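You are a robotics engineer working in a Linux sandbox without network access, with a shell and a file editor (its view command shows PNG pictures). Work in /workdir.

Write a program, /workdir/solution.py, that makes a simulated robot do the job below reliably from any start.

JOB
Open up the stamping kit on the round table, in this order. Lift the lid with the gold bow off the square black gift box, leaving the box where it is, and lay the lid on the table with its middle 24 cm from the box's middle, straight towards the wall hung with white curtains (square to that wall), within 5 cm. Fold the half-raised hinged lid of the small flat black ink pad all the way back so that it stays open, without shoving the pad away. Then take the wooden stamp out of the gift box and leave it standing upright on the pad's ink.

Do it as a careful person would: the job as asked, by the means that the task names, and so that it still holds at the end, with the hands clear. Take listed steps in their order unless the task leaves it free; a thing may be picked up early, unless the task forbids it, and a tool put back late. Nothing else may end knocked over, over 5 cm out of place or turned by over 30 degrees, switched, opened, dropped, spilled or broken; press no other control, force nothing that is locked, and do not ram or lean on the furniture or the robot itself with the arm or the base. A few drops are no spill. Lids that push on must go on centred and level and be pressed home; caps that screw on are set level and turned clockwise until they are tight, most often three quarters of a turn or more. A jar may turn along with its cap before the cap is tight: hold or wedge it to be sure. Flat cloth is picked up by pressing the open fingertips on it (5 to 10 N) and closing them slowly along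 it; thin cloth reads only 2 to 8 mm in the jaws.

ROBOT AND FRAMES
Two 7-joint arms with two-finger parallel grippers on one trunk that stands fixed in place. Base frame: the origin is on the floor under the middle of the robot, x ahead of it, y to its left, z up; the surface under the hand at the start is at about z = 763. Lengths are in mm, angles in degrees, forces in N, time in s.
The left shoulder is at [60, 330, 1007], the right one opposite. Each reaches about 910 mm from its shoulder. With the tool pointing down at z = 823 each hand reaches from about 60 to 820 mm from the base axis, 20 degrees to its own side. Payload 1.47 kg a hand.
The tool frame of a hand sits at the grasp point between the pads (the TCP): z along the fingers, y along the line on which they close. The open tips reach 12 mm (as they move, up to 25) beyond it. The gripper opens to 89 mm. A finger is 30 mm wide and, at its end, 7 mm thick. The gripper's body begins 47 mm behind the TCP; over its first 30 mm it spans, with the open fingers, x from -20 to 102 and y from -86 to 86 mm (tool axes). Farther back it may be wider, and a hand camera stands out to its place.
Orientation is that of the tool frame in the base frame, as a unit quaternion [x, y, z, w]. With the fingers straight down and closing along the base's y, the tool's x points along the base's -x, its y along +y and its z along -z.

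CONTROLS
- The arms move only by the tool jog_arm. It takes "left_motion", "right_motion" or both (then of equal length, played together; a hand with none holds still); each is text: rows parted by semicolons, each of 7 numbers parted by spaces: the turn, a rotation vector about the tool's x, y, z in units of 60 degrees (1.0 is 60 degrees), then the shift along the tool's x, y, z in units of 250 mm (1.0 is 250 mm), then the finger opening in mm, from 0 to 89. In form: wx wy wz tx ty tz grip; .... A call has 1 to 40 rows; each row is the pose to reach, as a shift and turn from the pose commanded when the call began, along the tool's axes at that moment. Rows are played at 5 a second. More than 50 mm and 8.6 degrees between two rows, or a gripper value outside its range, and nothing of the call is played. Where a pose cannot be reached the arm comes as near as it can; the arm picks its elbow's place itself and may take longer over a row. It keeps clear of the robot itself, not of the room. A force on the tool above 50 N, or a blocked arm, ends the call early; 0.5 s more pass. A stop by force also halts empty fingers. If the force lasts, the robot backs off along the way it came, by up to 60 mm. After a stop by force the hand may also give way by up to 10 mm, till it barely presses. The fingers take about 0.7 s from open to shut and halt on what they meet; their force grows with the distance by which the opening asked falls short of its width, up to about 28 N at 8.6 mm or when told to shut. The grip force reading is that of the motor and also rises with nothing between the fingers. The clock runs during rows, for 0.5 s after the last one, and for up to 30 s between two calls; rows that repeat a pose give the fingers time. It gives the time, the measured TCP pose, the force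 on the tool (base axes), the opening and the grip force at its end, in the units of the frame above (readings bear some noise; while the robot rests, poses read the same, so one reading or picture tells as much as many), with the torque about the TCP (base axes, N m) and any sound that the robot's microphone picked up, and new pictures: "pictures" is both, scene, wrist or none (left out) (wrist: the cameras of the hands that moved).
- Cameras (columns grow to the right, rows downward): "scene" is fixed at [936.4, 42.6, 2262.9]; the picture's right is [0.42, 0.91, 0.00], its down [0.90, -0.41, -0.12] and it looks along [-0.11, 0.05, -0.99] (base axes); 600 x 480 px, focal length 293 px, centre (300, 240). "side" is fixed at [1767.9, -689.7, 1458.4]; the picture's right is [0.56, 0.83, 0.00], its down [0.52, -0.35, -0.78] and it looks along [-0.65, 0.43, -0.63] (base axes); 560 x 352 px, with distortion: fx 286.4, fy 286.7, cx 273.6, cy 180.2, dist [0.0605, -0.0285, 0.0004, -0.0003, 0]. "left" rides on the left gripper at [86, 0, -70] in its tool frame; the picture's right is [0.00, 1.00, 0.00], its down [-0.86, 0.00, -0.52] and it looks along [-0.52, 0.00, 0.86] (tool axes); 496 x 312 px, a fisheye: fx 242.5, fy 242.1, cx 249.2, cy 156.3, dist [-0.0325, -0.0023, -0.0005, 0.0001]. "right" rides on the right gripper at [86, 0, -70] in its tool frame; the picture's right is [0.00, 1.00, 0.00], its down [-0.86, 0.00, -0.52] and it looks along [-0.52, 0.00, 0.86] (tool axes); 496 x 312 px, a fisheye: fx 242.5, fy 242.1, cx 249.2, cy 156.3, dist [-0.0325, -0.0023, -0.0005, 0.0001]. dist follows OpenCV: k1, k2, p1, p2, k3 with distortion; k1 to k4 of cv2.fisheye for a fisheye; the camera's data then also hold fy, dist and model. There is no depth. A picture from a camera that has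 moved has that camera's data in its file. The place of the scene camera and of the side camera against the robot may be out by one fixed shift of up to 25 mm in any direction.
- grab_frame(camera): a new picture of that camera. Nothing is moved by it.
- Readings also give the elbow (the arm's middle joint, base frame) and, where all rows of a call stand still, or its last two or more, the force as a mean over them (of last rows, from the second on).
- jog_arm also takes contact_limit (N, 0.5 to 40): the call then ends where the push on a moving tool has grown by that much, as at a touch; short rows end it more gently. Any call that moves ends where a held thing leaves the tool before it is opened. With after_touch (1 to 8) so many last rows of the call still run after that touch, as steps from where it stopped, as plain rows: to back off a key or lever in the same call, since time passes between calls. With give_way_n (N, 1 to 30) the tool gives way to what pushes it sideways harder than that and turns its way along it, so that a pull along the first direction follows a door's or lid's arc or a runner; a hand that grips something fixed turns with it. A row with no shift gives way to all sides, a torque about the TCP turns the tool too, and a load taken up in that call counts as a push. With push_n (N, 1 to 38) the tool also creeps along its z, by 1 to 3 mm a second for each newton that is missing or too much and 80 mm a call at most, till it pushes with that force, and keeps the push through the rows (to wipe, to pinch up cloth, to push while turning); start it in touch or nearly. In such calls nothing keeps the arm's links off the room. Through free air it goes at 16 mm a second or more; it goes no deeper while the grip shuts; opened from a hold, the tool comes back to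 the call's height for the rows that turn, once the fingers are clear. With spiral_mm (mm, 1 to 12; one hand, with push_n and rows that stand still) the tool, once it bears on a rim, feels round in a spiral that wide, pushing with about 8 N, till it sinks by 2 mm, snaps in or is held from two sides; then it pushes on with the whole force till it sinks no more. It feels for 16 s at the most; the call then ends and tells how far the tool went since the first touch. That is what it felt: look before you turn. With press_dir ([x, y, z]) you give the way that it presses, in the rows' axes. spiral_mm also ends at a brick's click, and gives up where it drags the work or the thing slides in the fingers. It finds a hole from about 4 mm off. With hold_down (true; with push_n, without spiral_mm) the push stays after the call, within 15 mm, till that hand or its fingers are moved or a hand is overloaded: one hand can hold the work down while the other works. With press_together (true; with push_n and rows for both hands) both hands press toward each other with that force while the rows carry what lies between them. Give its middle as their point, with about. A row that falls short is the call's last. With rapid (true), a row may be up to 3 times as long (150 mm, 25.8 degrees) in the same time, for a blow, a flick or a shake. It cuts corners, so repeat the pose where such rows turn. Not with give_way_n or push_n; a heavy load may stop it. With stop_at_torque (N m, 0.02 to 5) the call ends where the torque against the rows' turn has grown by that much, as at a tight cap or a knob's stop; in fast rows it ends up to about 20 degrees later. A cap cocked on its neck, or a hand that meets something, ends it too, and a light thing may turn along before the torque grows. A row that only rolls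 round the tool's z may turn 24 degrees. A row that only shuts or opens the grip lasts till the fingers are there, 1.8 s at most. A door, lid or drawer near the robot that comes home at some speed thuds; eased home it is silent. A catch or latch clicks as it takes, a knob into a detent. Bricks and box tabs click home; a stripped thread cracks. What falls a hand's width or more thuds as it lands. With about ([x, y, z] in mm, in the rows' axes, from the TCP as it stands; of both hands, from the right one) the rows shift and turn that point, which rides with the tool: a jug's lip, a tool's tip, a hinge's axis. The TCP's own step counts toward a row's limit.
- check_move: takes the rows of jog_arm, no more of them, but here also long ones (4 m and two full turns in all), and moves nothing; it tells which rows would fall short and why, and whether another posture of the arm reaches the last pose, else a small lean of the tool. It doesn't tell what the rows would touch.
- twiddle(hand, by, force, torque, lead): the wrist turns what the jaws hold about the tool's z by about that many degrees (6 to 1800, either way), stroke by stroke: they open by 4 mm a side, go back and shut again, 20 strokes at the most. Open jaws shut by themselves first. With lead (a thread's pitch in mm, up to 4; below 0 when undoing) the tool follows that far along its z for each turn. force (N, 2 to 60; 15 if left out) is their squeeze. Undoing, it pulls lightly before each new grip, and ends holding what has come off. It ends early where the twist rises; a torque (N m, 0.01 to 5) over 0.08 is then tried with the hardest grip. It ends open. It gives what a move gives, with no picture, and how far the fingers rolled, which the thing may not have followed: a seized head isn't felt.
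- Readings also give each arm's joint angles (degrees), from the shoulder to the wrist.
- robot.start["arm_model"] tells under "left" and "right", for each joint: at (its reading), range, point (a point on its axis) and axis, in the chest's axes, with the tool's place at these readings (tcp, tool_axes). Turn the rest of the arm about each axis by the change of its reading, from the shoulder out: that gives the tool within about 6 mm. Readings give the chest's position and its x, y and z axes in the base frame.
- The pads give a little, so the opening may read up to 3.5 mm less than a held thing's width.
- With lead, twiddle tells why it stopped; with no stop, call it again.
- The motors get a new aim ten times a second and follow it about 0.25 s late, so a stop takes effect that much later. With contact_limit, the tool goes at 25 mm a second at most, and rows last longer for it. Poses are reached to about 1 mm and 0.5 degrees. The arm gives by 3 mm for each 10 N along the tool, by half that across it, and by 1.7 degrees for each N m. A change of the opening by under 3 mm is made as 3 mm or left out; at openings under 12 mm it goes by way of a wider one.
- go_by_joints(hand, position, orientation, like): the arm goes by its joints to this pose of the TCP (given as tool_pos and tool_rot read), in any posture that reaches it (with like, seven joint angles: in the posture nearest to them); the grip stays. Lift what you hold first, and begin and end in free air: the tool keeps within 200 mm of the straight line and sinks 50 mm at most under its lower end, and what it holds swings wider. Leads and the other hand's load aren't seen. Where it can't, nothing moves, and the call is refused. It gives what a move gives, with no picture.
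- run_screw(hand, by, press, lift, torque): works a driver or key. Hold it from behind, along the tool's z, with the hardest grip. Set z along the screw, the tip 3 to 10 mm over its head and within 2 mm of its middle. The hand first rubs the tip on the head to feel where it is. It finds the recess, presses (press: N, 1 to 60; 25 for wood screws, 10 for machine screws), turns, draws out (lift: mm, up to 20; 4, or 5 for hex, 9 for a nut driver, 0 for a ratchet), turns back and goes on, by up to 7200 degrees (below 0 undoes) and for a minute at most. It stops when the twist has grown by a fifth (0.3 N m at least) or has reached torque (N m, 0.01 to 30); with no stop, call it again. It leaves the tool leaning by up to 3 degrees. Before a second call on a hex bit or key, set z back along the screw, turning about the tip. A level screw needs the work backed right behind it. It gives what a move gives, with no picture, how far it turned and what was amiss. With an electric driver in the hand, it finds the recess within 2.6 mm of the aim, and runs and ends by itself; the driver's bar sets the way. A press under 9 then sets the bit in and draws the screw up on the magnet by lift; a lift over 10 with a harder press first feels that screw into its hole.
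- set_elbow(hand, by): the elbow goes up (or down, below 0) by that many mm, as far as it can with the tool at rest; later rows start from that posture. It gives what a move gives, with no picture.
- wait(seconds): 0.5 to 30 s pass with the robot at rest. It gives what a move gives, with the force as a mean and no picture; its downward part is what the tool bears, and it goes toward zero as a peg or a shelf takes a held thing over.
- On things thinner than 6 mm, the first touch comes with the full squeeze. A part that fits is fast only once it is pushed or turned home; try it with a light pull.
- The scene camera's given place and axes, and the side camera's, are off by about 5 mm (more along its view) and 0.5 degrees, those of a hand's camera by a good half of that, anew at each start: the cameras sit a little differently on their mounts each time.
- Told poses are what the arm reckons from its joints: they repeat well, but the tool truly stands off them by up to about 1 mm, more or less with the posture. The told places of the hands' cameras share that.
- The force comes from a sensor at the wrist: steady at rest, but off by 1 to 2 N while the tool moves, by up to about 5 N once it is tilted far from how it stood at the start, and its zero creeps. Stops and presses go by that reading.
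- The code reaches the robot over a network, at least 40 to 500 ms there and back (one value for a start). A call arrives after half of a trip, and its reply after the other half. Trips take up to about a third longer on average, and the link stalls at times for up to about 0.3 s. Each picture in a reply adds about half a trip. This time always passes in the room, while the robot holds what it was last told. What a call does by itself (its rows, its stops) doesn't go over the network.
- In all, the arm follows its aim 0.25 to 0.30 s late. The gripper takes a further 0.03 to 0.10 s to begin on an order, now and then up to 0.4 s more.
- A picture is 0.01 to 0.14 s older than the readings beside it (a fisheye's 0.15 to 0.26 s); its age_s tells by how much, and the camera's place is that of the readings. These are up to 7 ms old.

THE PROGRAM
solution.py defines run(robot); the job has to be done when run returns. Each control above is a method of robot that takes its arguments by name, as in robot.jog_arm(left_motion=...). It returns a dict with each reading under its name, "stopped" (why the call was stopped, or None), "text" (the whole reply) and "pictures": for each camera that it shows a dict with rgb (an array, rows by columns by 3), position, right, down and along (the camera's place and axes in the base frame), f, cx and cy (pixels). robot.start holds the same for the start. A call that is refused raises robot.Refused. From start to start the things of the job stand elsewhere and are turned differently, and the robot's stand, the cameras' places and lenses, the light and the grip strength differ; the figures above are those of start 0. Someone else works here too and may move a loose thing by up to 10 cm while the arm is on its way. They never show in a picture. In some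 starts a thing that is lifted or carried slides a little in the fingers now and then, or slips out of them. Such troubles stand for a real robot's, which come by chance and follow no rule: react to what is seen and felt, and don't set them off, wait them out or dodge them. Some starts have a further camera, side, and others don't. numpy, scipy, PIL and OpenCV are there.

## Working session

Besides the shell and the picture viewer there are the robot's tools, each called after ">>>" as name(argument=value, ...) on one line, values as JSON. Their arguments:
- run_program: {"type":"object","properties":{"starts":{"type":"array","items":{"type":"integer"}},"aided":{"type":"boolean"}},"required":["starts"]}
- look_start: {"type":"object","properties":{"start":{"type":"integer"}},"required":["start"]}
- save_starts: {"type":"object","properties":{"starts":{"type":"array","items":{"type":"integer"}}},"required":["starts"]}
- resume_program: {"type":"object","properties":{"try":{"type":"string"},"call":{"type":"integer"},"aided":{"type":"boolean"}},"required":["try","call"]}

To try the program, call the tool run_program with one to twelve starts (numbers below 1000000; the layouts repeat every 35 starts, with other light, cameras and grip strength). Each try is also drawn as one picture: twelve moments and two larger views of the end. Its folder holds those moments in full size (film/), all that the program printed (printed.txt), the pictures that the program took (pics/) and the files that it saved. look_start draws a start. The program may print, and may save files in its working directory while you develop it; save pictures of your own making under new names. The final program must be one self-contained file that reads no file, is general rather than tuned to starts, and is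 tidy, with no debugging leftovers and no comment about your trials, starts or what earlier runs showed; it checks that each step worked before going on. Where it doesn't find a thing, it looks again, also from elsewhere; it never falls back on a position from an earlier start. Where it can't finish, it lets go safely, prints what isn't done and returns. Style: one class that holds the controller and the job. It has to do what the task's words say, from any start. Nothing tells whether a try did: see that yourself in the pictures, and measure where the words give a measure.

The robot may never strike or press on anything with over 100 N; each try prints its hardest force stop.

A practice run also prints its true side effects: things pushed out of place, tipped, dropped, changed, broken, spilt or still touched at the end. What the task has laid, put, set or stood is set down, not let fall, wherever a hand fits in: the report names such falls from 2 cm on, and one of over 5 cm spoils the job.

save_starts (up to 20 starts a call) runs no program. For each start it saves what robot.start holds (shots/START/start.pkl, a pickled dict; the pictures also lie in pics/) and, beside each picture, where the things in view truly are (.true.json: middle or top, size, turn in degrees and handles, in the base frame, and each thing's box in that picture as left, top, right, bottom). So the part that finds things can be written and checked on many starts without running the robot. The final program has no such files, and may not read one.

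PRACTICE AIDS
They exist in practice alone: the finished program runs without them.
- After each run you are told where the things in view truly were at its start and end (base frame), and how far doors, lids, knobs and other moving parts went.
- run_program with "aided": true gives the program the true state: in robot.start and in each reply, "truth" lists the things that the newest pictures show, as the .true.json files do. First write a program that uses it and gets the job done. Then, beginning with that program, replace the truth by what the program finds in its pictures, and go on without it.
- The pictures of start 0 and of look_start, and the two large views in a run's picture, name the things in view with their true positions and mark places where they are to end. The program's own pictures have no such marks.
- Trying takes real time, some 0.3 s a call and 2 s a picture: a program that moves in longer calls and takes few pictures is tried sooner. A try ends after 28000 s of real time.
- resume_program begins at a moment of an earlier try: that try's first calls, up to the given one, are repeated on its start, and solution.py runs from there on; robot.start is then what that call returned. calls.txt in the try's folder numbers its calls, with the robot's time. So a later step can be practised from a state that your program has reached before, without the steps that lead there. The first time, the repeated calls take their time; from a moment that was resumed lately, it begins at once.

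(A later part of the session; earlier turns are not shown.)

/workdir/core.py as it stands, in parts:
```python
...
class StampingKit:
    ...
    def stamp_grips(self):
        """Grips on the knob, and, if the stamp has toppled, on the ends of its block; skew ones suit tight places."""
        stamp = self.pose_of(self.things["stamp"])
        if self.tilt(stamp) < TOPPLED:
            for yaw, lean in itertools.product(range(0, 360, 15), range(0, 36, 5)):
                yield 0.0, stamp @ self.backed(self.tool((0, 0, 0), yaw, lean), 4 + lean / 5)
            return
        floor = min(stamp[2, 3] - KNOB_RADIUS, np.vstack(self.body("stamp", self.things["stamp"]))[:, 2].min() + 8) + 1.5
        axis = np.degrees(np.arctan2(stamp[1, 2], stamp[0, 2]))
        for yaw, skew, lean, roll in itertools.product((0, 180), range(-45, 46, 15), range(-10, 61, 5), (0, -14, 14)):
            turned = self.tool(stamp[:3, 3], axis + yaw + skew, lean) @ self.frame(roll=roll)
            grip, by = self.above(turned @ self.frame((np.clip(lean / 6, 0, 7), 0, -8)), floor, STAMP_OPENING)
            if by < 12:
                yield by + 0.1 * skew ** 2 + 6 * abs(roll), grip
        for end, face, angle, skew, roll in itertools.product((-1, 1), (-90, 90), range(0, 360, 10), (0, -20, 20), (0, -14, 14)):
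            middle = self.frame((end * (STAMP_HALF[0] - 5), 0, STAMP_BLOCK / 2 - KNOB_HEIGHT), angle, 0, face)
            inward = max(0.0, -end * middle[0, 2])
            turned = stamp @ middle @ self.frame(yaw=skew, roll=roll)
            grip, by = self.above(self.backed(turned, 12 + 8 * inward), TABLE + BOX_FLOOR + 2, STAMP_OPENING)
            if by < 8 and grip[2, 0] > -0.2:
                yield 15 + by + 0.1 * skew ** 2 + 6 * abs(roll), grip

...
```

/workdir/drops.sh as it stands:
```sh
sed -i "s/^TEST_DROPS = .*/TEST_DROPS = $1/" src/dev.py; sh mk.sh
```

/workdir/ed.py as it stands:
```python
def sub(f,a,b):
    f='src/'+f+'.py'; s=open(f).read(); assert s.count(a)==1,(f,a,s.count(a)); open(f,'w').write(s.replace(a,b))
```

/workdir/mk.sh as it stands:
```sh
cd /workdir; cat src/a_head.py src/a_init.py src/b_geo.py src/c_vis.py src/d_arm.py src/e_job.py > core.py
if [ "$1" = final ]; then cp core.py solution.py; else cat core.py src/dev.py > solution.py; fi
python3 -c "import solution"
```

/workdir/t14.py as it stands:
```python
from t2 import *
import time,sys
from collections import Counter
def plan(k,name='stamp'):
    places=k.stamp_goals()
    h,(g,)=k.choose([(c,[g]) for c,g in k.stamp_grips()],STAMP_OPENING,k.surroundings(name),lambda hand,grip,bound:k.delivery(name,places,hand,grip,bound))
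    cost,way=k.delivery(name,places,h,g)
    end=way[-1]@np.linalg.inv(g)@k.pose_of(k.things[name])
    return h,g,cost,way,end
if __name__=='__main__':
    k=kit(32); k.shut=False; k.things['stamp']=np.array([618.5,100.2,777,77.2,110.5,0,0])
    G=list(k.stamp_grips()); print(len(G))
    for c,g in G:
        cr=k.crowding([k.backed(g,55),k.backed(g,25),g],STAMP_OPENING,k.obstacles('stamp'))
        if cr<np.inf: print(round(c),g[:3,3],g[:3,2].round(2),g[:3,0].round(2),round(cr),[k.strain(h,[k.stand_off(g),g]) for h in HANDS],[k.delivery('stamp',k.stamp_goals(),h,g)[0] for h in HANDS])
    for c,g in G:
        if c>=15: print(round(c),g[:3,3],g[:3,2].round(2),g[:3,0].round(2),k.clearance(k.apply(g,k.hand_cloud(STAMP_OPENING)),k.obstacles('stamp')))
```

>>> run_program(starts=[42,43,44,45], aided=true)

```text
start 42: the program ran to its end; ended at 161 s after 95 calls; force stops 0; side effects: none; picture: runs/016_start42/film.png
truly, at the start (base frame, mm): box lid middle [570.0, 70.0, 860.0], turned -90.0 degrees; far round table top [1101.0, 68.0, 763.0], turned -90.0 degrees; ink pad lid middle [585.0, -136.0, 813.0], turned to 70.0 degrees (shut 0.0, open 178.0); ink pad top [612.0, -114.0, 776.0], turned 130.0 degrees; ink pad middle [612.0, -114.0, 771.0], turned 130.0 degrees; gift box middle [570.0, 70.0, 811.0], turned -90.0 degrees
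truly, at the end (base frame, mm): box lid middle [810.0, 69.0, 789.0], turned -58.0 degrees; far round table top [1101.0, 68.0, 763.0], turned -90.0 degrees; ink pad lid middle [554.0, -163.0, 766.0], turned to 178.0 degrees (shut 0.0, open 178.0); rubber stamp middle [612.0, -113.0, 815.0], turned -53.0 degrees; ink pad top [611.0, -115.0, 776.0], turned 130.0 degrees
truly, parts that move: ink pad lid turns from 0 (shut) to 178 (open) degrees: 70 at the start, 70 to 178 on the way, 178 at the end; pointed stand chandelier turns from -35 (shut) to 35 (open) degrees: 0 at the start, 0 to 0 on the way, 0 at the end
[25s] TEST DROP lid 0.17 [608.9  76.5 942.1]
[28s] stopped: stopped in row 3 (left hand): the held thing left the tool; the comman [([615.8, 76.7, 940.7], 0.0)]
[28s] TROUBLE the lid slipped out of the fingers
[28s] DO lay_lid 2
[28s] SURVEY lid
[29s] stopped: stopped in row 3 (left hand): the held thing left the tool; the comman [([616.3, 76.9, 973.7], 0.0)]
[38s] #10 EXAMINE lid True [685.  119.3 831.9  14.2  45.    0.    0. ] truth [683.0, 118.0, 831.0] -76.0 45 
[78s] #14 spot box 0.76 False [570.5  68.7 763.   -0.2   0.    0.    0. ] q0.40 truth [570.0, 70.0, 811.0] -90.0 0 
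[78s] SURVEY box
[113s] #22 spot box 0.76 False [570.3  70.4 763.  360.6   0.    0.    0. ] q0.40 truth [570.0, 70.0, 811.0] -90.0 0 
[113s] SURVEY box

start 43: the program ran to its end; ended at 210 s after 121 calls; force stops 0; side effects: none; picture: runs/016_start43/film.png
truly, at the start (base frame, mm): box lid middle [520.0, 120.0, 860.0], turned -90.0 degrees; far round table top [1051.0, 118.0, 763.0], turned -90.0 degrees; ink pad lid middle [646.0, 3.0, 813.0], turned to 70.0 degrees (shut 0.0, open 178.0); ink pad top [658.0, -29.0, 776.0], turned 20.0 degrees; gift box middle [520.0, 120.0, 811.0], turned -90.0 degrees; ink pad middle [658.0, -29.0, 771.0], turned 20.0 degrees
truly, at the end (base frame, mm): box lid middle [779.0, 119.0, 789.0], turned 2.0 degrees; far round table top [1051.0, 118.0, 763.0], turned -90.0 degrees; ink pad lid middle [632.0, 36.0, 766.0], turned to 178.0 degrees (shut 0.0, open 178.0); rubber stamp middle [662.0, -33.0, 815.0], turned 22.0 degrees; ink pad top [661.0, -32.0, 776.0], turned 23.0 degrees; gift box middle [520.0, 121.0, 811.0], turned -89.0 degrees
truly, parts that move: ink pad lid turns from 0 (shut) to 178 (open) degrees: 70 at the start, 70 to 178 on the way, 178 at the end; pointed stand chandelier turns from -35 (shut) to 35 (open) degrees: 0 at the start, 0 to 0 on the way, 0 at the end
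[25s] TEST DROP lid 0.29 [590.4 124.9 941.9]
[28s] TROUBLE the lid slipped out of the fingers
[28s] DO lay_lid 2
[28s] SURVEY lid
[39s] #10 EXAMINE lid True [614.7 140.9 842.6  29.   49.3  11.6   0. ] truth [612.0, 141.0, 841.0] -69.0 50 
[83s] #14 spot box 0.76 False [519.9 118.7 763.  179.8   0.    0.    0. ] q0.40 truth [520.0, 120.0, 811.0] -90.0 0 
[83s] SURVEY box
[115s] DO fold_pad 2
[141s] #26 spot box 0.76 False [520.6 120.8 763.   90.5   0.    0.    0. ] q0.40 truth [520.0, 121.0, 811.0] -89.0 0 
[141s] SURVEY box
[196s] #35 spot box 0.76 False [521.6 120.7 763.   91.4   0.    0.    0. ] q0.40 truth [520.0, 121.0, 811.0] -89.0 0 
[196s] SURVEY box

start 44: the program ran to its end; ended at 251 s after 125 calls; force stops 0; side effects: none; picture: runs/016_start44/film.png
truly, at the start (base frame, mm): box lid middle [520.0, 170.0, 860.0], turned -90.0 degrees; far round table top [1051.0, 168.0, 763.0], turned -90.0 degrees; ink pad lid middle [563.0, -278.0, 813.0], turned to 70.0 degrees (shut 0.0, open 178.0); ink pad top [563.0, -244.0, 776.0], turned -179.0 degrees; gift box middle [520.0, 170.0, 811.0], turned -90.0 degrees; ink pad middle [563.0, -244.0, 771.0], turned -179.0 degrees
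truly, at the end (base frame, mm): box lid middle [758.0, 169.0, 789.0], turned 1.0 degrees; far round table top [1051.0, 168.0, 763.0], turned -90.0 degrees; ink pad lid middle [563.0, -319.0, 766.0], turned to 178.0 degrees (shut 0.0, open 178.0); rubber stamp middle [561.0, -242.0, 815.0], turned -1.0 degrees; ink pad top [563.0, -244.0, 776.0], turned -179.0 degrees; ink pad middle [563.0, -244.0, 771.0], turned -179.0 degrees; gift box middle [518.0, 169.0, 811.0], turned -89.0 degrees
truly, parts that move: ink pad lid turns from 0 (shut) to 178 (open) degrees: 70 at the start, 70 to 178 on the way, 178 at the end; pointed stand chandelier turns from -35 (shut) to 35 (open) degrees: 0 at the start, 0 to 0 on the way, 0 at the end
[28s] TEST DROP lid 0.18 [563.2 171.4 941.4]
[32s] TROUBLE the lid slipped out of the fingers
[32s] DO lay_lid 2
[32s] SURVEY lid
[44s] #10 EXAMINE lid True [624.  189.1 831.9  17.3  45.    0.    0. ] truth [622.0, 187.0, 837.0] -74.0 47 
[92s] #14 spot box 0.76 False [520.3 168.6 763.    0.1   0.    0.    0. ] q0.40 truth [518.0, 169.0, 811.0] -89.0 0 
[92s] SURVEY box
[148s] #25 spot box 0.76 False [521.2 168.4 763.    1.4   0.    0.    0. ] q0.40 truth [518.0, 169.0, 811.0] -89.0 0 
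[148s] SURVEY box
[222s] #36 spot box 0.76 False [521.  168.2 763.    1.3   0.    0.    0. ] q0.40 truth [518.0, 169.0, 811.0] -89.0 0 
[222s] SURVEY box

start 45: the program ran to its end; ended at 159 s after 99 calls; force stops 0; side effects: none; picture: runs/016_start45/film.png
truly, at the start (base frame, mm): box lid middle [570.0, 70.0, 860.0], turned -90.0 degrees; far round table top [1101.0, 68.0, 763.0], turned -90.0 degrees; ink pad lid middle [762.0, -171.0, 813.0], turned to 70.0 degrees (shut 0.0, open 178.0); ink pad top [771.0, -138.0, 776.0], turned 164.0 degrees; gift box middle [570.0, 70.0, 811.0], turned -90.0 degrees
truly, at the end (base frame, mm): box lid middle [809.0, 69.0, 789.0], turned -58.0 degrees; far round table top [1101.0, 68.0, 763.0], turned -90.0 degrees; ink pad lid middle [751.0, -211.0, 766.0], turned to 178.0 degrees (shut 0.0, open 178.0); rubber stamp middle [772.0, -139.0, 815.0], turned -16.0 degrees; ink pad top [771.0, -139.0, 776.0], turned 164.0 degrees
truly, parts that move: ink pad lid turns from 0 (shut) to 178 (open) degrees: 70 at the start, 70 to 178 on the way, 178 at the end; pointed stand chandelier turns from -35 (shut) to 35 (open) degrees: 0 at the start, 0 to 0 on the way, 0 at the end
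[32s] TEST DROP lid 0.32 [642.5  74.2 942.1]
[35s] TROUBLE the lid slipped out of the fingers
[35s] DO lay_lid 2
[35s] SURVEY lid
[44s] #11 EXAMINE lid True [682.6  98.6 831.9  17.1  45.    0.    0. ] truth [679.0, 98.0, 831.0] -73.0 45 
[82s] #15 spot box 0.76 False [570.   68.  763.    0.2   0.    0.    0. ] q0.40 truth [569.0, 70.0, 811.0] -90.0 0 
[82s] SURVEY box
[113s] #23 spot box 0.76 False [570.6  70.8 763.    1.5   0.    0.    0. ] q0.40 truth [569.0, 70.0, 811.0] -90.0 0 
[113s] SURVEY box
```

```bash
cd /workdir && python3 - <<'E'
from ed import sub
sub('c_vis','''        return min(overlap, 0.4 + 2 * (matched / (visible + 1)).min())
''','''        return min(overlap, 0.4 + 2 * matched[-1] / (visible[-1] + 1))
''')
sub('c_vis','low if much is hidden or a colour is missing."""','low if much is hidden or the top one is missing."""')
E
sh drops.sh '[("lid",(0.0,0.6)),("stamp",(0.05,1.0))]'; sh mk.sh; grep -n TEST_DROPS solution.py | head -1; grep -n -B3 -A3 "fold_pad" runs/016_start43/log.txt | cut -c1-200 | head -40
```

```text
1107:TEST_DROPS = [("lid",(0.0,0.6)),("stamp",(0.05,1.0))]
26-[83s] #14 spot box 0.76 False [519.9 118.7 763.  179.8   0.    0.    0. ] q0.40 truth [520.0, 120.0, 811.0] -90.0 0 
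27-[83s] SURVEY box
28-[94s] #18 spot pad 0.76 True [659.2 -29.6 763.  109.5   0.    0.   70. ] q0.93 truth [658.0, -29.0, 771.0] 20.0 0 70.0
29:[94s] DO fold_pad 1
30-[94s] stance left [660.5 -45.7 857.5] z [ 3. -2. -9.] x [ 7. -6.  3.] 0.1s
31-[96s] #19 spot pad 0.5 True [659.7 -30.3 763.  110.2   0.    0.   70. ] q0.95 truth [658.0, -29.0, 771.0] 20.0 0 70.0
32-[98s] #20 spot pad 0.5 True [659.5 -29.9 763.  109.5   0.    0.   70. ] q0.97 truth [658.0, -29.0, 771.0] 20.0 0 70.0
33-[115s] #21 spot pad 0.76 True [660.2 -30.8 763.  111.2   0.    0.  142. ] q0.83 truth [659.0, -31.0, 771.0] 22.0 0 153.4
34:[115s] DO fold_pad 2
35-[115s] stance left [659.   31.3 850.5] z [  2.  -0. -10.] x [10. -2.  2.] 0.1s
36-[117s] #22 spot pad 0.5 True [660.2 -30.1 763.  110.2   0.    0.  142. ] q0.92 truth [659.0, -31.0, 771.0] 22.0 0 153.4
37-[119s] #23 spot pad 0.5 True [660.3 -30.7 763.  110.5   0.    0.  142. ] q0.94 truth [659.0, -31.0, 771.0] 22.0 0 153.4
```

>>> run_program(starts=[35,48,49,50,51,52,53,54], aided=true)

```text
start 35: the program ran to its end; ended at 241 s after 136 calls; force stops 0; side effects: none; picture: runs/017_start35/film.png
truly, at the start (base frame, mm): box lid middle [520.0, 120.0, 860.0], turned -90.0 degrees; far round table top [1051.0, 118.0, 763.0], turned -90.0 degrees; ink pad lid middle [406.0, -28.0, 813.0], turned to 70.0 degrees (shut 0.0, open 178.0); ink pad top [372.0, -33.0, 776.0], turned -80.0 degrees; gift box middle [520.0, 120.0, 811.0], turned -90.0 degrees; ink pad middle [372.0, -33.0, 771.0], turned -80.0 degrees
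truly, at the end (base frame, mm): box lid middle [761.0, 119.0, 789.0], turned 1.0 degrees; ink pad lid middle [446.0, -27.0, 766.0], turned to 178.0 degrees (shut 0.0, open 178.0); rubber stamp middle [375.0, -38.0, 815.0], turned 97.0 degrees; ink pad top [372.0, -36.0, 776.0], turned -83.0 degrees; gift box middle [490.0, 98.0, 811.0], turned -89.0 degrees
truly, parts that move: ink pad lid turns from 0 (shut) to 178 (open) degrees: 70 at the start, 70 to 178 on the way, 178 at the end; pointed stand chandelier turns from -35 (shut) to 35 (open) degrees: 0 at the start, 0 to 0 on the way, 0 at the end
[25s] TEST DROP lid 0.46 [628.1 120.6 941.9]
[28s] TROUBLE the lid slipped out of the fingers
[28s] DO lay_lid 2
[28s] SURVEY lid
[37s] #10 EXAMINE lid True [649.7 113.6 848.1  50.5  28.7  29.9   0. ] truth [646.0, 115.0, 843.0] -55.0 40 
[118s] TEST DROP stamp 0.22 [487.5  83.2 948. ]
[120s] MOVED gift box [520.0, 120.0, 811.0] -90.0 -> [509.0, 110.0, 811.0] -90.0 0
[121s] MOVED gift box [509.0, 110.0, 811.0] -90.0 -> [490.0, 98.0, 811.0] -89.0 0
[121s] heard: thud
[121s] TROUBLE the stamp slipped out of the fingers
[121s] DO stand_stamp 2
[121s] SURVEY stamp
[132s] #24 EXAMINE stamp True [497.1  93.2 780.8 118.2   0.   91.    0. ] truth [475.0, 84.0, 781.0] -61.0 92 
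[181s] DO stand_stamp 3

start 48: the program ran to its end; ended at 206 s after 114 calls; force stops 0; side effects: none; picture: runs/017_start48/film.png
truly, at the start (base frame, mm): box lid middle [570.0, 120.0, 860.0], turned -90.0 degrees; far round table top [1101.0, 118.0, 763.0], turned -90.0 degrees; ink pad lid middle [490.0, -129.0, 813.0], turned to 70.0 degrees (shut 0.0, open 178.0); ink pad top [456.0, -134.0, 776.0], turned -83.0 degrees; ink pad middle [456.0, -134.0, 771.0], turned -83.0 degrees; gift box middle [570.0, 120.0, 811.0], turned -90.0 degrees
truly, at the end (base frame, mm): box lid middle [809.0, 120.0, 789.0], turned -59.0 degrees; far round table top [1101.0, 118.0, 763.0], turned -90.0 degrees; ink pad lid middle [530.0, -124.0, 766.0], turned to 178.0 degrees (shut 0.0, open 178.0); rubber stamp middle [458.0, -132.0, 815.0], turned -82.0 degrees; ink pad top [456.0, -134.0, 776.0], turned -83.0 degrees; ink pad middle [456.0, -134.0, 771.0], turned -83.0 degrees; gift box middle [570.0, 120.0, 811.0], turned -90.0 degrees
truly, parts that move: ink pad lid turns from 0 (shut) to 178 (open) degrees: 70 at the start, 70 to 178 on the way, 178 at the end; pointed stand chandelier turns from -35 (shut) to 35 (open) degrees: 0 at the start, 0 to 0 on the way, 0 at the end
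[26s] TEST DROP lid 0.21 [619.  125.7 942.2]
[29s] TROUBLE the lid slipped out of the fingers
[29s] DO lay_lid 2
[29s] SURVEY lid
[39s] #10 EXAMINE lid True [648.1 128.7 855.5  47.7  40.8  34.1   0. ] truth [645.0, 129.0, 851.0] -66.0 51 
[131s] TEST DROP stamp 0.05 [564.  106.6 948. ]
[132s] heard: thud
[134s] TROUBLE the stamp slipped out of the fingers
[134s] DO stand_stamp 2
[134s] SURVEY stamp
[145s] #24 EXAMINE stamp True [564.8 106.8 829.  -48.2   0.    0.    0. ] truth [563.0, 108.0, 805.0] -48.0 0

start 49: the program ran to its end; ended at 303 s after 176 calls; force stops 0; side effects: none; picture: runs/017_start49/film.png
truly, at the start (base frame, mm): box lid middle [520.0, 120.0, 860.0], turned -90.0 degrees; far round table top [1051.0, 118.0, 763.0], turned -90.0 degrees; ink pad lid middle [656.0, -48.0, 813.0], turned to 70.0 degrees (shut 0.0, open 178.0); ink pad top [665.0, -15.0, 776.0], turned 165.0 degrees; gift box middle [520.0, 120.0, 811.0], turned -90.0 degrees; ink pad middle [665.0, -15.0, 771.0], turned 165.0 degrees
truly, at the end (base frame, mm): box lid middle [755.0, 121.0, 789.0], turned -87.0 degrees; far round table top [1051.0, 118.0, 763.0], turned -90.0 degrees; ink pad lid middle [645.0, -88.0, 766.0], turned to 178.0 degrees (shut 0.0, open 178.0); rubber stamp middle [660.0, -14.0, 815.0], turned -14.0 degrees; ink pad top [665.0, -16.0, 776.0], turned 165.0 degrees; gift box middle [513.0, 124.0, 811.0], turned -90.0 degrees
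truly, parts that move: ink pad lid turns from 0 (shut) to 178 (open) degrees: 70 at the start, 70 to 178 on the way, 178 at the end; pointed stand chandelier turns from -35 (shut) to 35 (open) degrees: 0 at the start, 0 to 0 on the way, 0 at the end
[24s] TEST DROP lid 0.27 [582.2 121.4 941.9]
[27s] TROUBLE the lid slipped out of the fingers
[27s] DO lay_lid 2
[27s] SURVEY lid
[36s] #10 EXAMINE lid True [602.3 126.8 854.3  42.3  41.3  31.8   0. ] truth [599.0, 128.0, 850.0] -70.0 50 
[117s] TEST DROP stamp 0.64 [612.1  32.6 950.8]
[118s] MOVED gift box [519.0, 120.0, 811.0] -90.0 -> [513.0, 124.0, 811.0] -90.0 0
[118s] heard: thud
[120s] TROUBLE the stamp slipped out of the fingers
[120s] DO stand_stamp 2
[120s] SURVEY stamp
[129s] #24 EXAMINE stamp True [635.1 117.7 776.8 167.5   0.   91.    0. ] truth [628.0, 97.0, 777.0] -13.0 92 
[149s] stopped: stopped in row 14 (left hand): the held thing left the tool; the comma [([645.8, 62.8, 885.4], 0.0)]
[149s] TROUBLE the stamp slipped out of the fingers
[149s] DO stand_stamp 3
[149s] SURVEY stamp
[158s] #30 EXAMINE stamp True [668.3  89.5 776.8 159.7   0.   91.    0. ] truth [658.0, 69.0, 777.0] -20.0 92 
[207s] DO stand_stamp 4
[229s] stopped: stopped in row 21 (right hand): the held thing left the tool; the comm [([514.8, 341.1, 933.3], 0.0)]
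[229s] heard: thud
[229s] TROUBLE the stamp slipped out of the fingers
[229s] DO stand_stamp 5
[229s] SURVEY stamp
[240s] #42 EXAMINE stamp True [463.5 310.  776.8 298.2   0.   91.    0. ] truth [481.0, 321.0, 777.0] 118.0 92

start 50: the program ran to its end; ended at 313 s after 136 calls; force stops 0; side effects: none; picture: runs/017_start50/film.png
truly, at the start (base frame, mm): box lid middle [570.0, 70.0, 860.0], turned -90.0 degrees; far round table top [1101.0, 68.0, 763.0], turned -90.0 degrees; ink pad lid middle [681.0, -178.0, 813.0], turned to 70.0 degrees (shut 0.0, open 178.0); ink pad top [692.0, -210.0, 776.0], turned 19.0 degrees; ink pad middle [692.0, -210.0, 771.0], turned 19.0 degrees
truly, at the end (base frame, mm): box lid middle [810.0, 68.0, 789.0], turned -59.0 degrees; far round table top [1101.0, 68.0, 763.0], turned -90.0 degrees; ink pad lid middle [667.0, -139.0, 766.0], turned to 178.0 degrees (shut 0.0, open 178.0); rubber stamp middle [693.0, -213.0, 815.0], turned -149.0 degrees; ink pad top [692.0, -210.0, 776.0], turned 19.0 degrees
truly, parts that move: ink pad lid turns from 0 (shut) to 178 (open) degrees: 70 at the start, 70 to 178 on the way, 178 at the end; pointed stand chandelier turns from -35 (shut) to 35 (open) degrees: 0 at the start, 0 to 0 on the way, 0 at the end
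[32s] TEST DROP lid 0.42 [665.7  74.4 942.1]
[36s] TROUBLE the lid slipped out of the fingers
[36s] DO lay_lid 2
[36s] SURVEY lid
[49s] #10 EXAMINE lid True [698.3  68.5 847.9  44.8  31.5  27.6   0. ] truth [696.0, 69.0, 843.0] -60.0 40 
[157s] TEST DROP stamp 0.19 [592.8  16.  949. ]
[159s] MOVED gift box [569.0, 70.0, 811.0] -90.0 -> [569.0, 63.0, 819.0] -90.0 8
[161s] MOVED gift box [569.0, 63.0, 819.0] -90.0 -> [571.0, 60.0, 811.0] -92.0 0
[161s] TROUBLE the stamp slipped out of the fingers
[161s] DO stand_stamp 2
[161s] SURVEY stamp
[174s] #24 EXAMINE stamp True [599.8  73.6 780.8  79.4 111.    0.    0. ] truth [596.0, 54.0, 789.0] 79.0 110 
[238s] DO stand_stamp 3

start 51: the program ran to its end; ended at 239 s after 134 calls; force stops 0; side effects: none; picture: runs/017_start51/film.png
truly, at the start (base frame, mm): box lid middle [520.0, 170.0, 860.0], turned -90.0 degrees; far round table top [1051.0, 168.0, 763.0], turned -90.0 degrees; ink pad lid middle [425.0, -21.0, 813.0], turned to 70.0 degrees (shut 0.0, open 178.0); ink pad top [416.0, -54.0, 776.0], turned -16.0 degrees; ink pad middle [416.0, -54.0, 771.0], turned -16.0 degrees; gift box middle [520.0, 170.0, 811.0], turned -90.0 degrees
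truly, at the end (base frame, mm): box lid middle [759.0, 170.0, 789.0], turned 0.0 degrees; far round table top [1051.0, 168.0, 763.0], turned -90.0 degrees; ink pad lid middle [436.0, 19.0, 766.0], turned to 178.0 degrees (shut 0.0, open 178.0); rubber stamp middle [418.0, -55.0, 815.0], turned 152.0 degrees; ink pad top [416.0, -53.0, 776.0], turned -16.0 degrees; gift box middle [519.0, 170.0, 811.0], turned -90.0 degrees
truly, parts that move: ink pad lid turns from 0 (shut) to 178 (open) degrees: 70 at the start, 70 to 178 on the way, 178 at the end; pointed stand chandelier turns from -35 (shut) to 35 (open) degrees: 0 at the start, 0 to 0 on the way, 0 at the end
[23s] TEST DROP lid 0.11 [544.7 173.  941.4]
[26s] TROUBLE the lid slipped out of the fingers
[26s] DO lay_lid 2
[26s] SURVEY lid
[36s] #10 EXAMINE lid True [557.1 171.3 885.4  10.9   0.    0.    0. ] truth [556.0, 172.0, 886.0] -79.0 0 
[117s] TEST DROP stamp 0.20 [499.7 125.7 948. ]
[120s] TROUBLE the stamp slipped out of the fingers
[120s] DO stand_stamp 2
[120s] SURVEY stamp
[130s] #24 EXAMINE stamp True [479.2 209.7 780.8 100.4 111.    0.    0. ] truth [482.0, 190.0, 789.0] 101.0 110 
[177s] DO stand_stamp 3

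start 52: the program ran to its end; ended at 341 s after 168 calls; force stops 0; side effects: none; picture: runs/017_start52/film.png
truly, at the start (base frame, mm): box lid middle [520.0, 170.0, 860.0], turned -90.0 degrees; far round table top [1051.0, 168.0, 763.0], turned -90.0 degrees; ink pad lid middle [487.0, -43.0, 813.0], turned to 70.0 degrees (shut 0.0, open 178.0); ink pad top [486.0, -9.0, 776.0], turned -179.0 degrees; gift box middle [520.0, 170.0, 811.0], turned -90.0 degrees; ink pad middle [486.0, -9.0, 771.0], turned -179.0 degrees
truly, at the end (base frame, mm): box lid middle [759.0, 169.0, 789.0], turned 1.0 degrees; far round table top [1051.0, 168.0, 763.0], turned -90.0 degrees; ink pad lid middle [488.0, -84.0, 766.0], turned to 178.0 degrees (shut 0.0, open 178.0); rubber stamp middle [482.0, -1.0, 815.0], turned 6.0 degrees; ink pad top [487.0, -9.0, 776.0], turned -179.0 degrees; gift box middle [519.0, 171.0, 811.0], turned -90.0 degrees
truly, parts that move: ink pad lid turns from 0 (shut) to 178 (open) degrees: 70 at the start, 70 to 178 on the way, 178 at the end; pointed stand chandelier turns from -35 (shut) to 35 (open) degrees: 0 at the start, 0 to 0 on the way, 0 at the end
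[29s] TEST DROP lid 0.48 [631.7 169.9 941.4]
[32s] TROUBLE the lid slipped out of the fingers
[32s] DO lay_lid 2
[32s] SURVEY lid
[43s] #10 EXAMINE lid True [653.7 162.9 846.3  50.9  25.9  29.9   0. ] truth [652.0, 165.0, 841.0] -52.0 38 
[67s] stopped: stopped in row 16 (left hand): the held thing left the tool; the comma [([734.9, 166.3, 883.0], 0.0)]
[67s] TROUBLE the lid slipped out of the fingers
[67s] DO lay_lid 3
[67s] SURVEY lid
[79s] #15 EXAMINE lid True [717.2 161.5 791.   83.6   0.    0.    0. ] truth [718.0, 163.0, 789.0] -6.0 0 
[100s] stopped: stopped in row 5 (left hand): the held thing left the tool; the comman [([754.4, 167.6, 862.4], 0.0)]
[100s] TROUBLE the lid slipped out of the fingers
[100s] DO lay_lid 4
[100s] SURVEY lid
[112s] #20 EXAMINE lid True [732.5 161.7 791.   85.5   0.    0.    0. ] truth [733.0, 163.0, 789.0] -4.0 0 
[203s] TEST DROP stamp 0.20 [511.7 133.6 948. ]
[206s] TROUBLE the stamp slipped out of the fingers
[206s] DO stand_stamp 2
[206s] SURVEY stamp
[218s] #34 EXAMINE stamp True [493.4 217.3 780.9 212.3   1.1  95.5   0. ] truth [505.0, 199.0, 781.0] 32.0 92 
[269s] DO stand_stamp 3

start 53: the program ran to its end; ended at 170 s after 102 calls; force stops 0; side effects: stamp tipped; stamp was dropped, not set down; picture: runs/017_start53/film.png
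truly, at the start (base frame, mm): box lid middle [570.0, 120.0, 860.0], turned -90.0 degrees; far round table top [1101.0, 118.0, 763.0], turned -90.0 degrees; ink pad lid middle [618.0, -133.0, 813.0], turned to 70.0 degrees (shut 0.0, open 178.0); ink pad top [602.0, -163.0, 776.0], turned -27.0 degrees; gift box middle [570.0, 120.0, 811.0], turned -90.0 degrees; ink pad middle [602.0, -163.0, 771.0], turned -27.0 degrees
truly, at the end (base frame, mm): box lid middle [810.0, 120.0, 789.0], turned -58.0 degrees; far round table top [1101.0, 118.0, 763.0], turned -90.0 degrees; ink pad lid middle [636.0, -97.0, 766.0], turned to 178.0 degrees (shut 0.0, open 178.0); rubber stamp middle [586.0, 144.0, 781.0], turned 15.0 degrees; ink pad top [602.0, -163.0, 776.0], turned -27.0 degrees; gift box middle [570.0, 120.0, 811.0], turned -90.0 degrees
truly, parts that move: ink pad lid turns from 0 (shut) to 178 (open) degrees: 70 at the start, 70 to 178 on the way, 178 at the end; pointed stand chandelier turns from -35 (shut) to 35 (open) degrees: 0 at the start, 0 to 0 on the way, 0 at the end
[25s] TEST DROP lid 0.38 [657.4 122.8 942.2]
[28s] TROUBLE the lid slipped out of the fingers
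[28s] DO lay_lid 2
[28s] SURVEY lid
[38s] #10 EXAMINE lid True [708.7 116.  843.6  35.3  33.5  20.5   0. ] truth [705.0, 116.0, 839.0] -66.0 37 
[128s] TEST DROP stamp 0.18 [575.6  68.7 949.9]
[131s] TROUBLE the stamp slipped out of the fingers
[131s] DO stand_stamp 2
[131s] SURVEY stamp
[143s] #24 EXAMINE stamp True [581.6 165.7 780.8 196.5   0.   91.    0. ] truth [586.0, 144.0, 781.0] 15.0 92 
[147s] TROUBLE no hand can get there safely
[147s] DO stand_stamp 3
[150s] TROUBLE no hand can get there safely
[150s] DO stand_stamp 4
[152s] TROUBLE no hand can get there safely
[152s] DO stand_stamp 5
[154s] TROUBLE no hand can get there safely
[154s] DO stand_stamp 6
[157s] TROUBLE no hand can get there safely
Not done: standing the stamp on the ink (no hand can get there safely).

start 54: the program ran to its end; ended at 161 s after 95 calls; force stops 0; side effects: none; picture: runs/017_start54/film.png
truly, at the start (base frame, mm): box lid middle [570.0, 70.0, 860.0], turned -90.0 degrees; far round table top [1101.0, 68.0, 763.0], turned -90.0 degrees; ink pad lid middle [416.0, -101.0, 813.0], turned to 70.0 degrees (shut 0.0, open 178.0); ink pad top [449.0, -93.0, 776.0], turned 104.0 degrees; gift box middle [570.0, 70.0, 811.0], turned -90.0 degrees; ink pad middle [449.0, -93.0, 771.0], turned 104.0 degrees
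truly, at the end (base frame, mm): box lid middle [809.0, 70.0, 789.0], turned -8.0 degrees; far round table top [1101.0, 68.0, 763.0], turned -90.0 degrees; ink pad lid middle [377.0, -112.0, 766.0], turned to 178.0 degrees (shut 0.0, open 178.0); rubber stamp middle [459.0, -81.0, 815.0], turned -73.0 degrees; ink pad top [449.0, -93.0, 776.0], turned 104.0 degrees; ink pad middle [449.0, -93.0, 771.0], turned 104.0 degrees
truly, parts that move: ink pad lid turns from 0 (shut) to 178 (open) degrees: 70 at the start, 70 to 178 on the way, 178 at the end; pointed stand chandelier turns from -35 (shut) to 35 (open) degrees: 0 at the start, 0 to 0 on the way, 0 at the end
[25s] TEST DROP lid 0.37 [654.8  75.  942.1]
[28s] TROUBLE the lid slipped out of the fingers
[28s] DO lay_lid 2
[28s] SURVEY lid
[37s] #10 EXAMINE lid True [719.4  88.8 791.   10.4   0.    0.    0. ] truth [718.0, 88.0, 789.0] -80.0 0 
[130s] TEST DROP stamp 0.93 [458.  -82.1 869. ]
[144s] SURVEY stamp
[150s] #25 EXAMINE stamp True [460.4 -81.1 837.  106.3   0.    0.    0. ] truth [459.0, -81.0, 815.0] -73.0 0
```

View /workdir/start0/pics/000_scene.png

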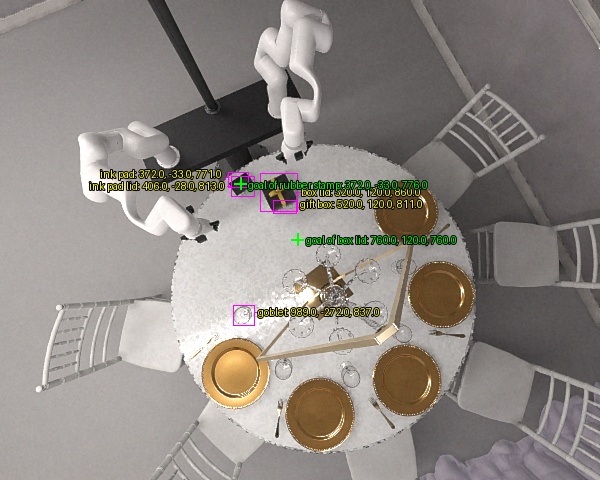

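View /workdir/runs/017_start53/film.png

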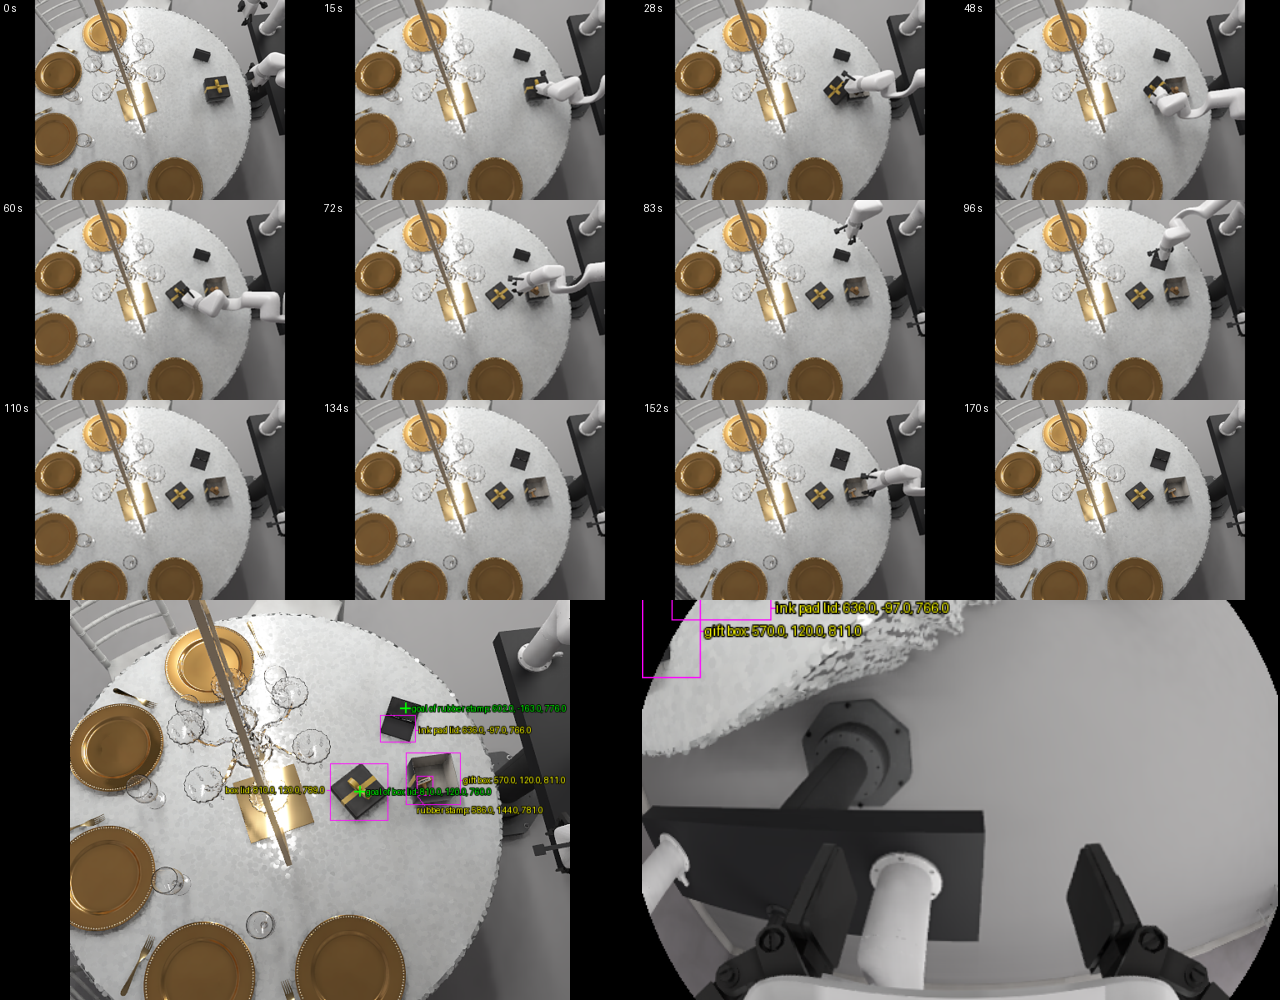

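```bash
cd /workdir && cat t17.py; nproc; time python3 t17.py 24 in | tail -5
```

```text
from t14 import *
from multiprocessing import Pool
def make(seed,where):
    rng=np.random.default_rng(seed); k=kit(int(rng.integers(35))); k.shut=False
    box,pad=k.things['box'],k.things['pad']
    for _ in range(5000):
        r=int(rng.choice([0,1,1,1,2])); st=k.rests('stamp')[r].copy(); st[3]=rng.uniform(0,360)
        if r==0: st[2]-=4
        if where=='in': st[:2]=box[:2]+rng.uniform(-60,60,2); st[2]+=4
        else: st[:2]=box[:2]+rng.uniform(0.2,1.2)*(pad[:2]-box[:2])+rng.normal(0,45,2)
        pts=k.cloud(k.layers('stamp',st)[0][1])
        if where=='pad':
            st[:2]=pad[:2]+rng.uniform(-30,30,2); st[2]+=13; pts=k.cloud(k.layers('stamp',st)[0][1])
        room=k.clearance(pts,k.obstacles('stamp','box',*['pad']*(where=='pad'))+(k.placed('box pit',box) if where=='in' else k.solids('box',box)))
        if room>0 and k.in_box(st)==(where=='in') and (where!='near' or k.clearance(pts,k.solids('box',box))<15): break
    k.things['stamp']=st
    return k,r
def job(a):
    k,r=make(*a); out=''; t0=time.time()
    for step in range(4):
        try: h,g,cost,way,end=plan(k)
        except RuntimeError: out+='X'; break
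        kind='i' if np.linalg.norm(end[:2,3]-k.things['pad'][:2])<5 else 'u' if k.tilt(end)<5 else 'l'
        out+=kind; k.things['stamp']=k.state_of(end)
        if kind=='i': break
    return a[0],r,out,time.time()-t0
if __name__=='__main__':
  with Pool(2) as p:
    for where in sys.argv[2:]:
        R=p.map(job,[(s,where) for s in range(int(sys.argv[1]))])
        print(where,sorted(Counter((r[1],r[2]) for r in R).items()),'max %.0fs'%max(r[3] for r in R),[r[0] for r in R if r[2][-1]!='i'])
2
in [((0, 'i'), 4), ((1, 'X'), 5), ((1, 'li'), 8), ((1, 'lui'), 1), ((2, 'li'), 6)] max 3s [1, 7, 14, 15, 21]
real	0m25.096s
user	0m47.991s
sys	0m0.315s
```

```bash
cd /workdir && cp core.py /tmp/core_keep.py && python3 t17.py 60 in
python3 - <<'E'
s=open('/workdir/core.py').read()
s=s.replace("range(-10, 61, 5), (0, -14, 14))","range(-10, 61, 5), (0, -14, 14, -26, 26))").replace("(0, -20, 20), (0, -14, 14))","(0, -20, 20), (0, -14, 14, -26, 26))")
open('/workdir/core.py','w').write(s)
E
python3 t17.py 60 in
python3 - <<'E'
s=open('/tmp/core_keep.py').read()
s=s.replace("(0, -20, 20), (0, -14, 14))","(0, -20, 20, -35, 35), (0, -14, 14))")
open('/workdir/core.py','w').write(s)
E
python3 t17.py 60 in; cp /tmp/core_keep.py core.py
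```

```text
in [((0, 'i'), 13), ((1, 'X'), 11), ((1, 'li'), 22), ((1, 'lui'), 1), ((2, 'li'), 13)] max 3s [1, 7, 14, 15, 21, 33, 37, 40, 43, 49, 57]
in [((0, 'i'), 13), ((1, 'X'), 11), ((1, 'li'), 22), ((1, 'lui'), 1), ((2, 'li'), 13)] max 3s [1, 7, 14, 15, 21, 33, 37, 40, 43, 49, 57]
in [((0, 'i'), 13), ((1, 'X'), 5), ((1, 'li'), 28), ((1, 'lui'), 1), ((2, 'li'), 13)] max 3s [7, 15, 33, 40, 49]
```

```bash
cd /workdir && sh drops.sh '[]' && sh mk.sh final && awk 'length>120{print FILENAME": "FNR": "length": "$0}' src/[a-e]*.py; python3 -m pyflakes solution.py 2>&1 | head; python3 - <<'E'
import re,ast
s=open('/workdir/solution.py').read(); t=ast.parse(s)
names=[n.id for a in t.body if isinstance(a,ast.Assign) for x in a.targets for n in ast.walk(x) if isinstance(n,ast.Name)]
names+=[f.name for c in t.body if isinstance(c,ast.ClassDef) for f in c.body if isinstance(f,ast.FunctionDef)]
print([n for n in names if len(re.findall(r'\b'+n+r'\b',s))<2])
print(re.findall(r'#.*',s))
E
```

```text
src/d_arm.py: 157: 121:         """The cost and the tool's poses of the easiest way to bring a gripped thing to one of its (cost, pose) goals."""
src/d_arm.py: 222: 121:             raise RuntimeError("the %s hand did not get through: %s" % (hand, self.reading["stopped"] or "out of reach"))
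src/dev.py: 19: 136:             if old and "centre" in t and key in ("ink pad", "gift box") and np.linalg.norm(np.subtract(old["centre"], t["centre"])) > 5:
src/dev.py: 37: 196:         _pickle.dump({"camera": camera, "raw": raw, "reading": keep, "truth": now, "shut": self.shut, "things": {k: v.copy() for k, v in self.things.items()}}, open("shot%03d.pkl" % self.n, "wb"))
src/dev.py: 41: 139:         return "truth", t.get("centre"), t.get("yaw"), t.get("tilt"), self.truth.get("ink pad lid", {}).get("now") if name == "pad" else ""
src/dev.py: 46: 198:         self.say(not found and enough == LIKELY, "#%d spot" % picture["n"], name, enough, found, self.things[name], "q%.2f" % self.quality(v, self.layers(name, self.things[name])), *self.tell(name))
src/dev.py: 54: 165:         self.say(0, "stance", hand, poses[0][:3, 3], "z", np.round(poses[0][:3, 2] * 10), "x", np.round(poses[0][:3, 0] * 10), "%.1fs" % (_time.process_time() - t0))
src/dev.py: 72: 132:         if self.drops and self.drops[0][0] == self.carried and self.holds(hand) and step == (7.0 if self.drops[0][1] < 0 else 13.0):
src/dev.py: 78: 146:             super().jog(hand, [self.between(here, way[-1], 8 / max(8, self.gap(here, way[-1])[0]))] + [], 3.0, self.reading[hand + "_width"] + 14)
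src/e_job.py: 72: 124:         elif self.clearance(np.r_[self.middle(name, state)[:2], TABLE + 6][None], self.body("pad", self.things["pad"])) < 0:
src/e_job.py: 151: 121:         if not self.jog(hand, [self.backed(pose, 8)], step=5.0, touch=4.0) or not self.jog(hand, [pose], 2.0, touch=4.0):
src/e_job.py: 304: 121:         floor = min(stamp[2, 3] - KNOB_RADIUS, np.vstack(self.body("stamp", self.things["stamp"]))[:, 2].min() + 8) + 1.5
src/e_job.py: 311: 129:         for end, face, angle, skew, roll in itertools.product((-1, 1), (-90, 90), range(0, 360, 10), (0, -20, 20), (0, -14, 14)):
src/e_job.py: 326: 123:                 cost = min(self.strain(taker, [grip]) + 60 * (taker != hand) for taker in HANDS) + 0.4 * max(0, 120 - room)
src/e_job.py: 353: 128:         self.relocate("stamp", self.stamp_grips, self.stamp_goals, STAMP_OPENING, (STAMP_BLOCK - 5, 2 * KNOB_RADIUS + 5), "pad")
python3.13: No module named pyflakes
['X', '__init__']
["# The workplace. The robot's stand faces the curtained wall across the table.", '# The kit. The origin of the box and of the pad is the middle of the foot, that of the lid the', "# middle of its top face, that of the stamp the middle of its knob. The pad's x points to its hinge.", "# once tipped, the pad's lid falls open", '# How well an outline has to fit to be certain, to be believed, and to be worth a closer look.', '# The first steps by which a fit may change a state.', '# The hands.', '# the lid has not been lifted yet', '# things that slipped out and have not been set down since', '# places on the way along which something was lost', '# ---------------------------------------------------------------- geometry', '# ---------------------------------------------------------------- pictures', '# edges tell black from shade', '# ----------------------------------------------------------------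 finding things in pictures', "# ---------------------------------------------------------------- the arms' model", '# ---------------------------------------------------------------- planning', '# ---------------------------------------------------------------- moving', '# ---------------------------------------------------------------- keeping track of things', '# a falling thing may have pushed them', '# ---------------------------------------------------------------- taking and setting down', '# a touch above the expected height counts once it comes twice in one place', '# ---------------------------------------------------------------- the lid', '# ---------------------------------------------------------------- the pad', '# ---------------------------------------------------------------- the stamp', '# ---------------------------------------------------------------- the job', '# the second round sees that everything still holds']
```

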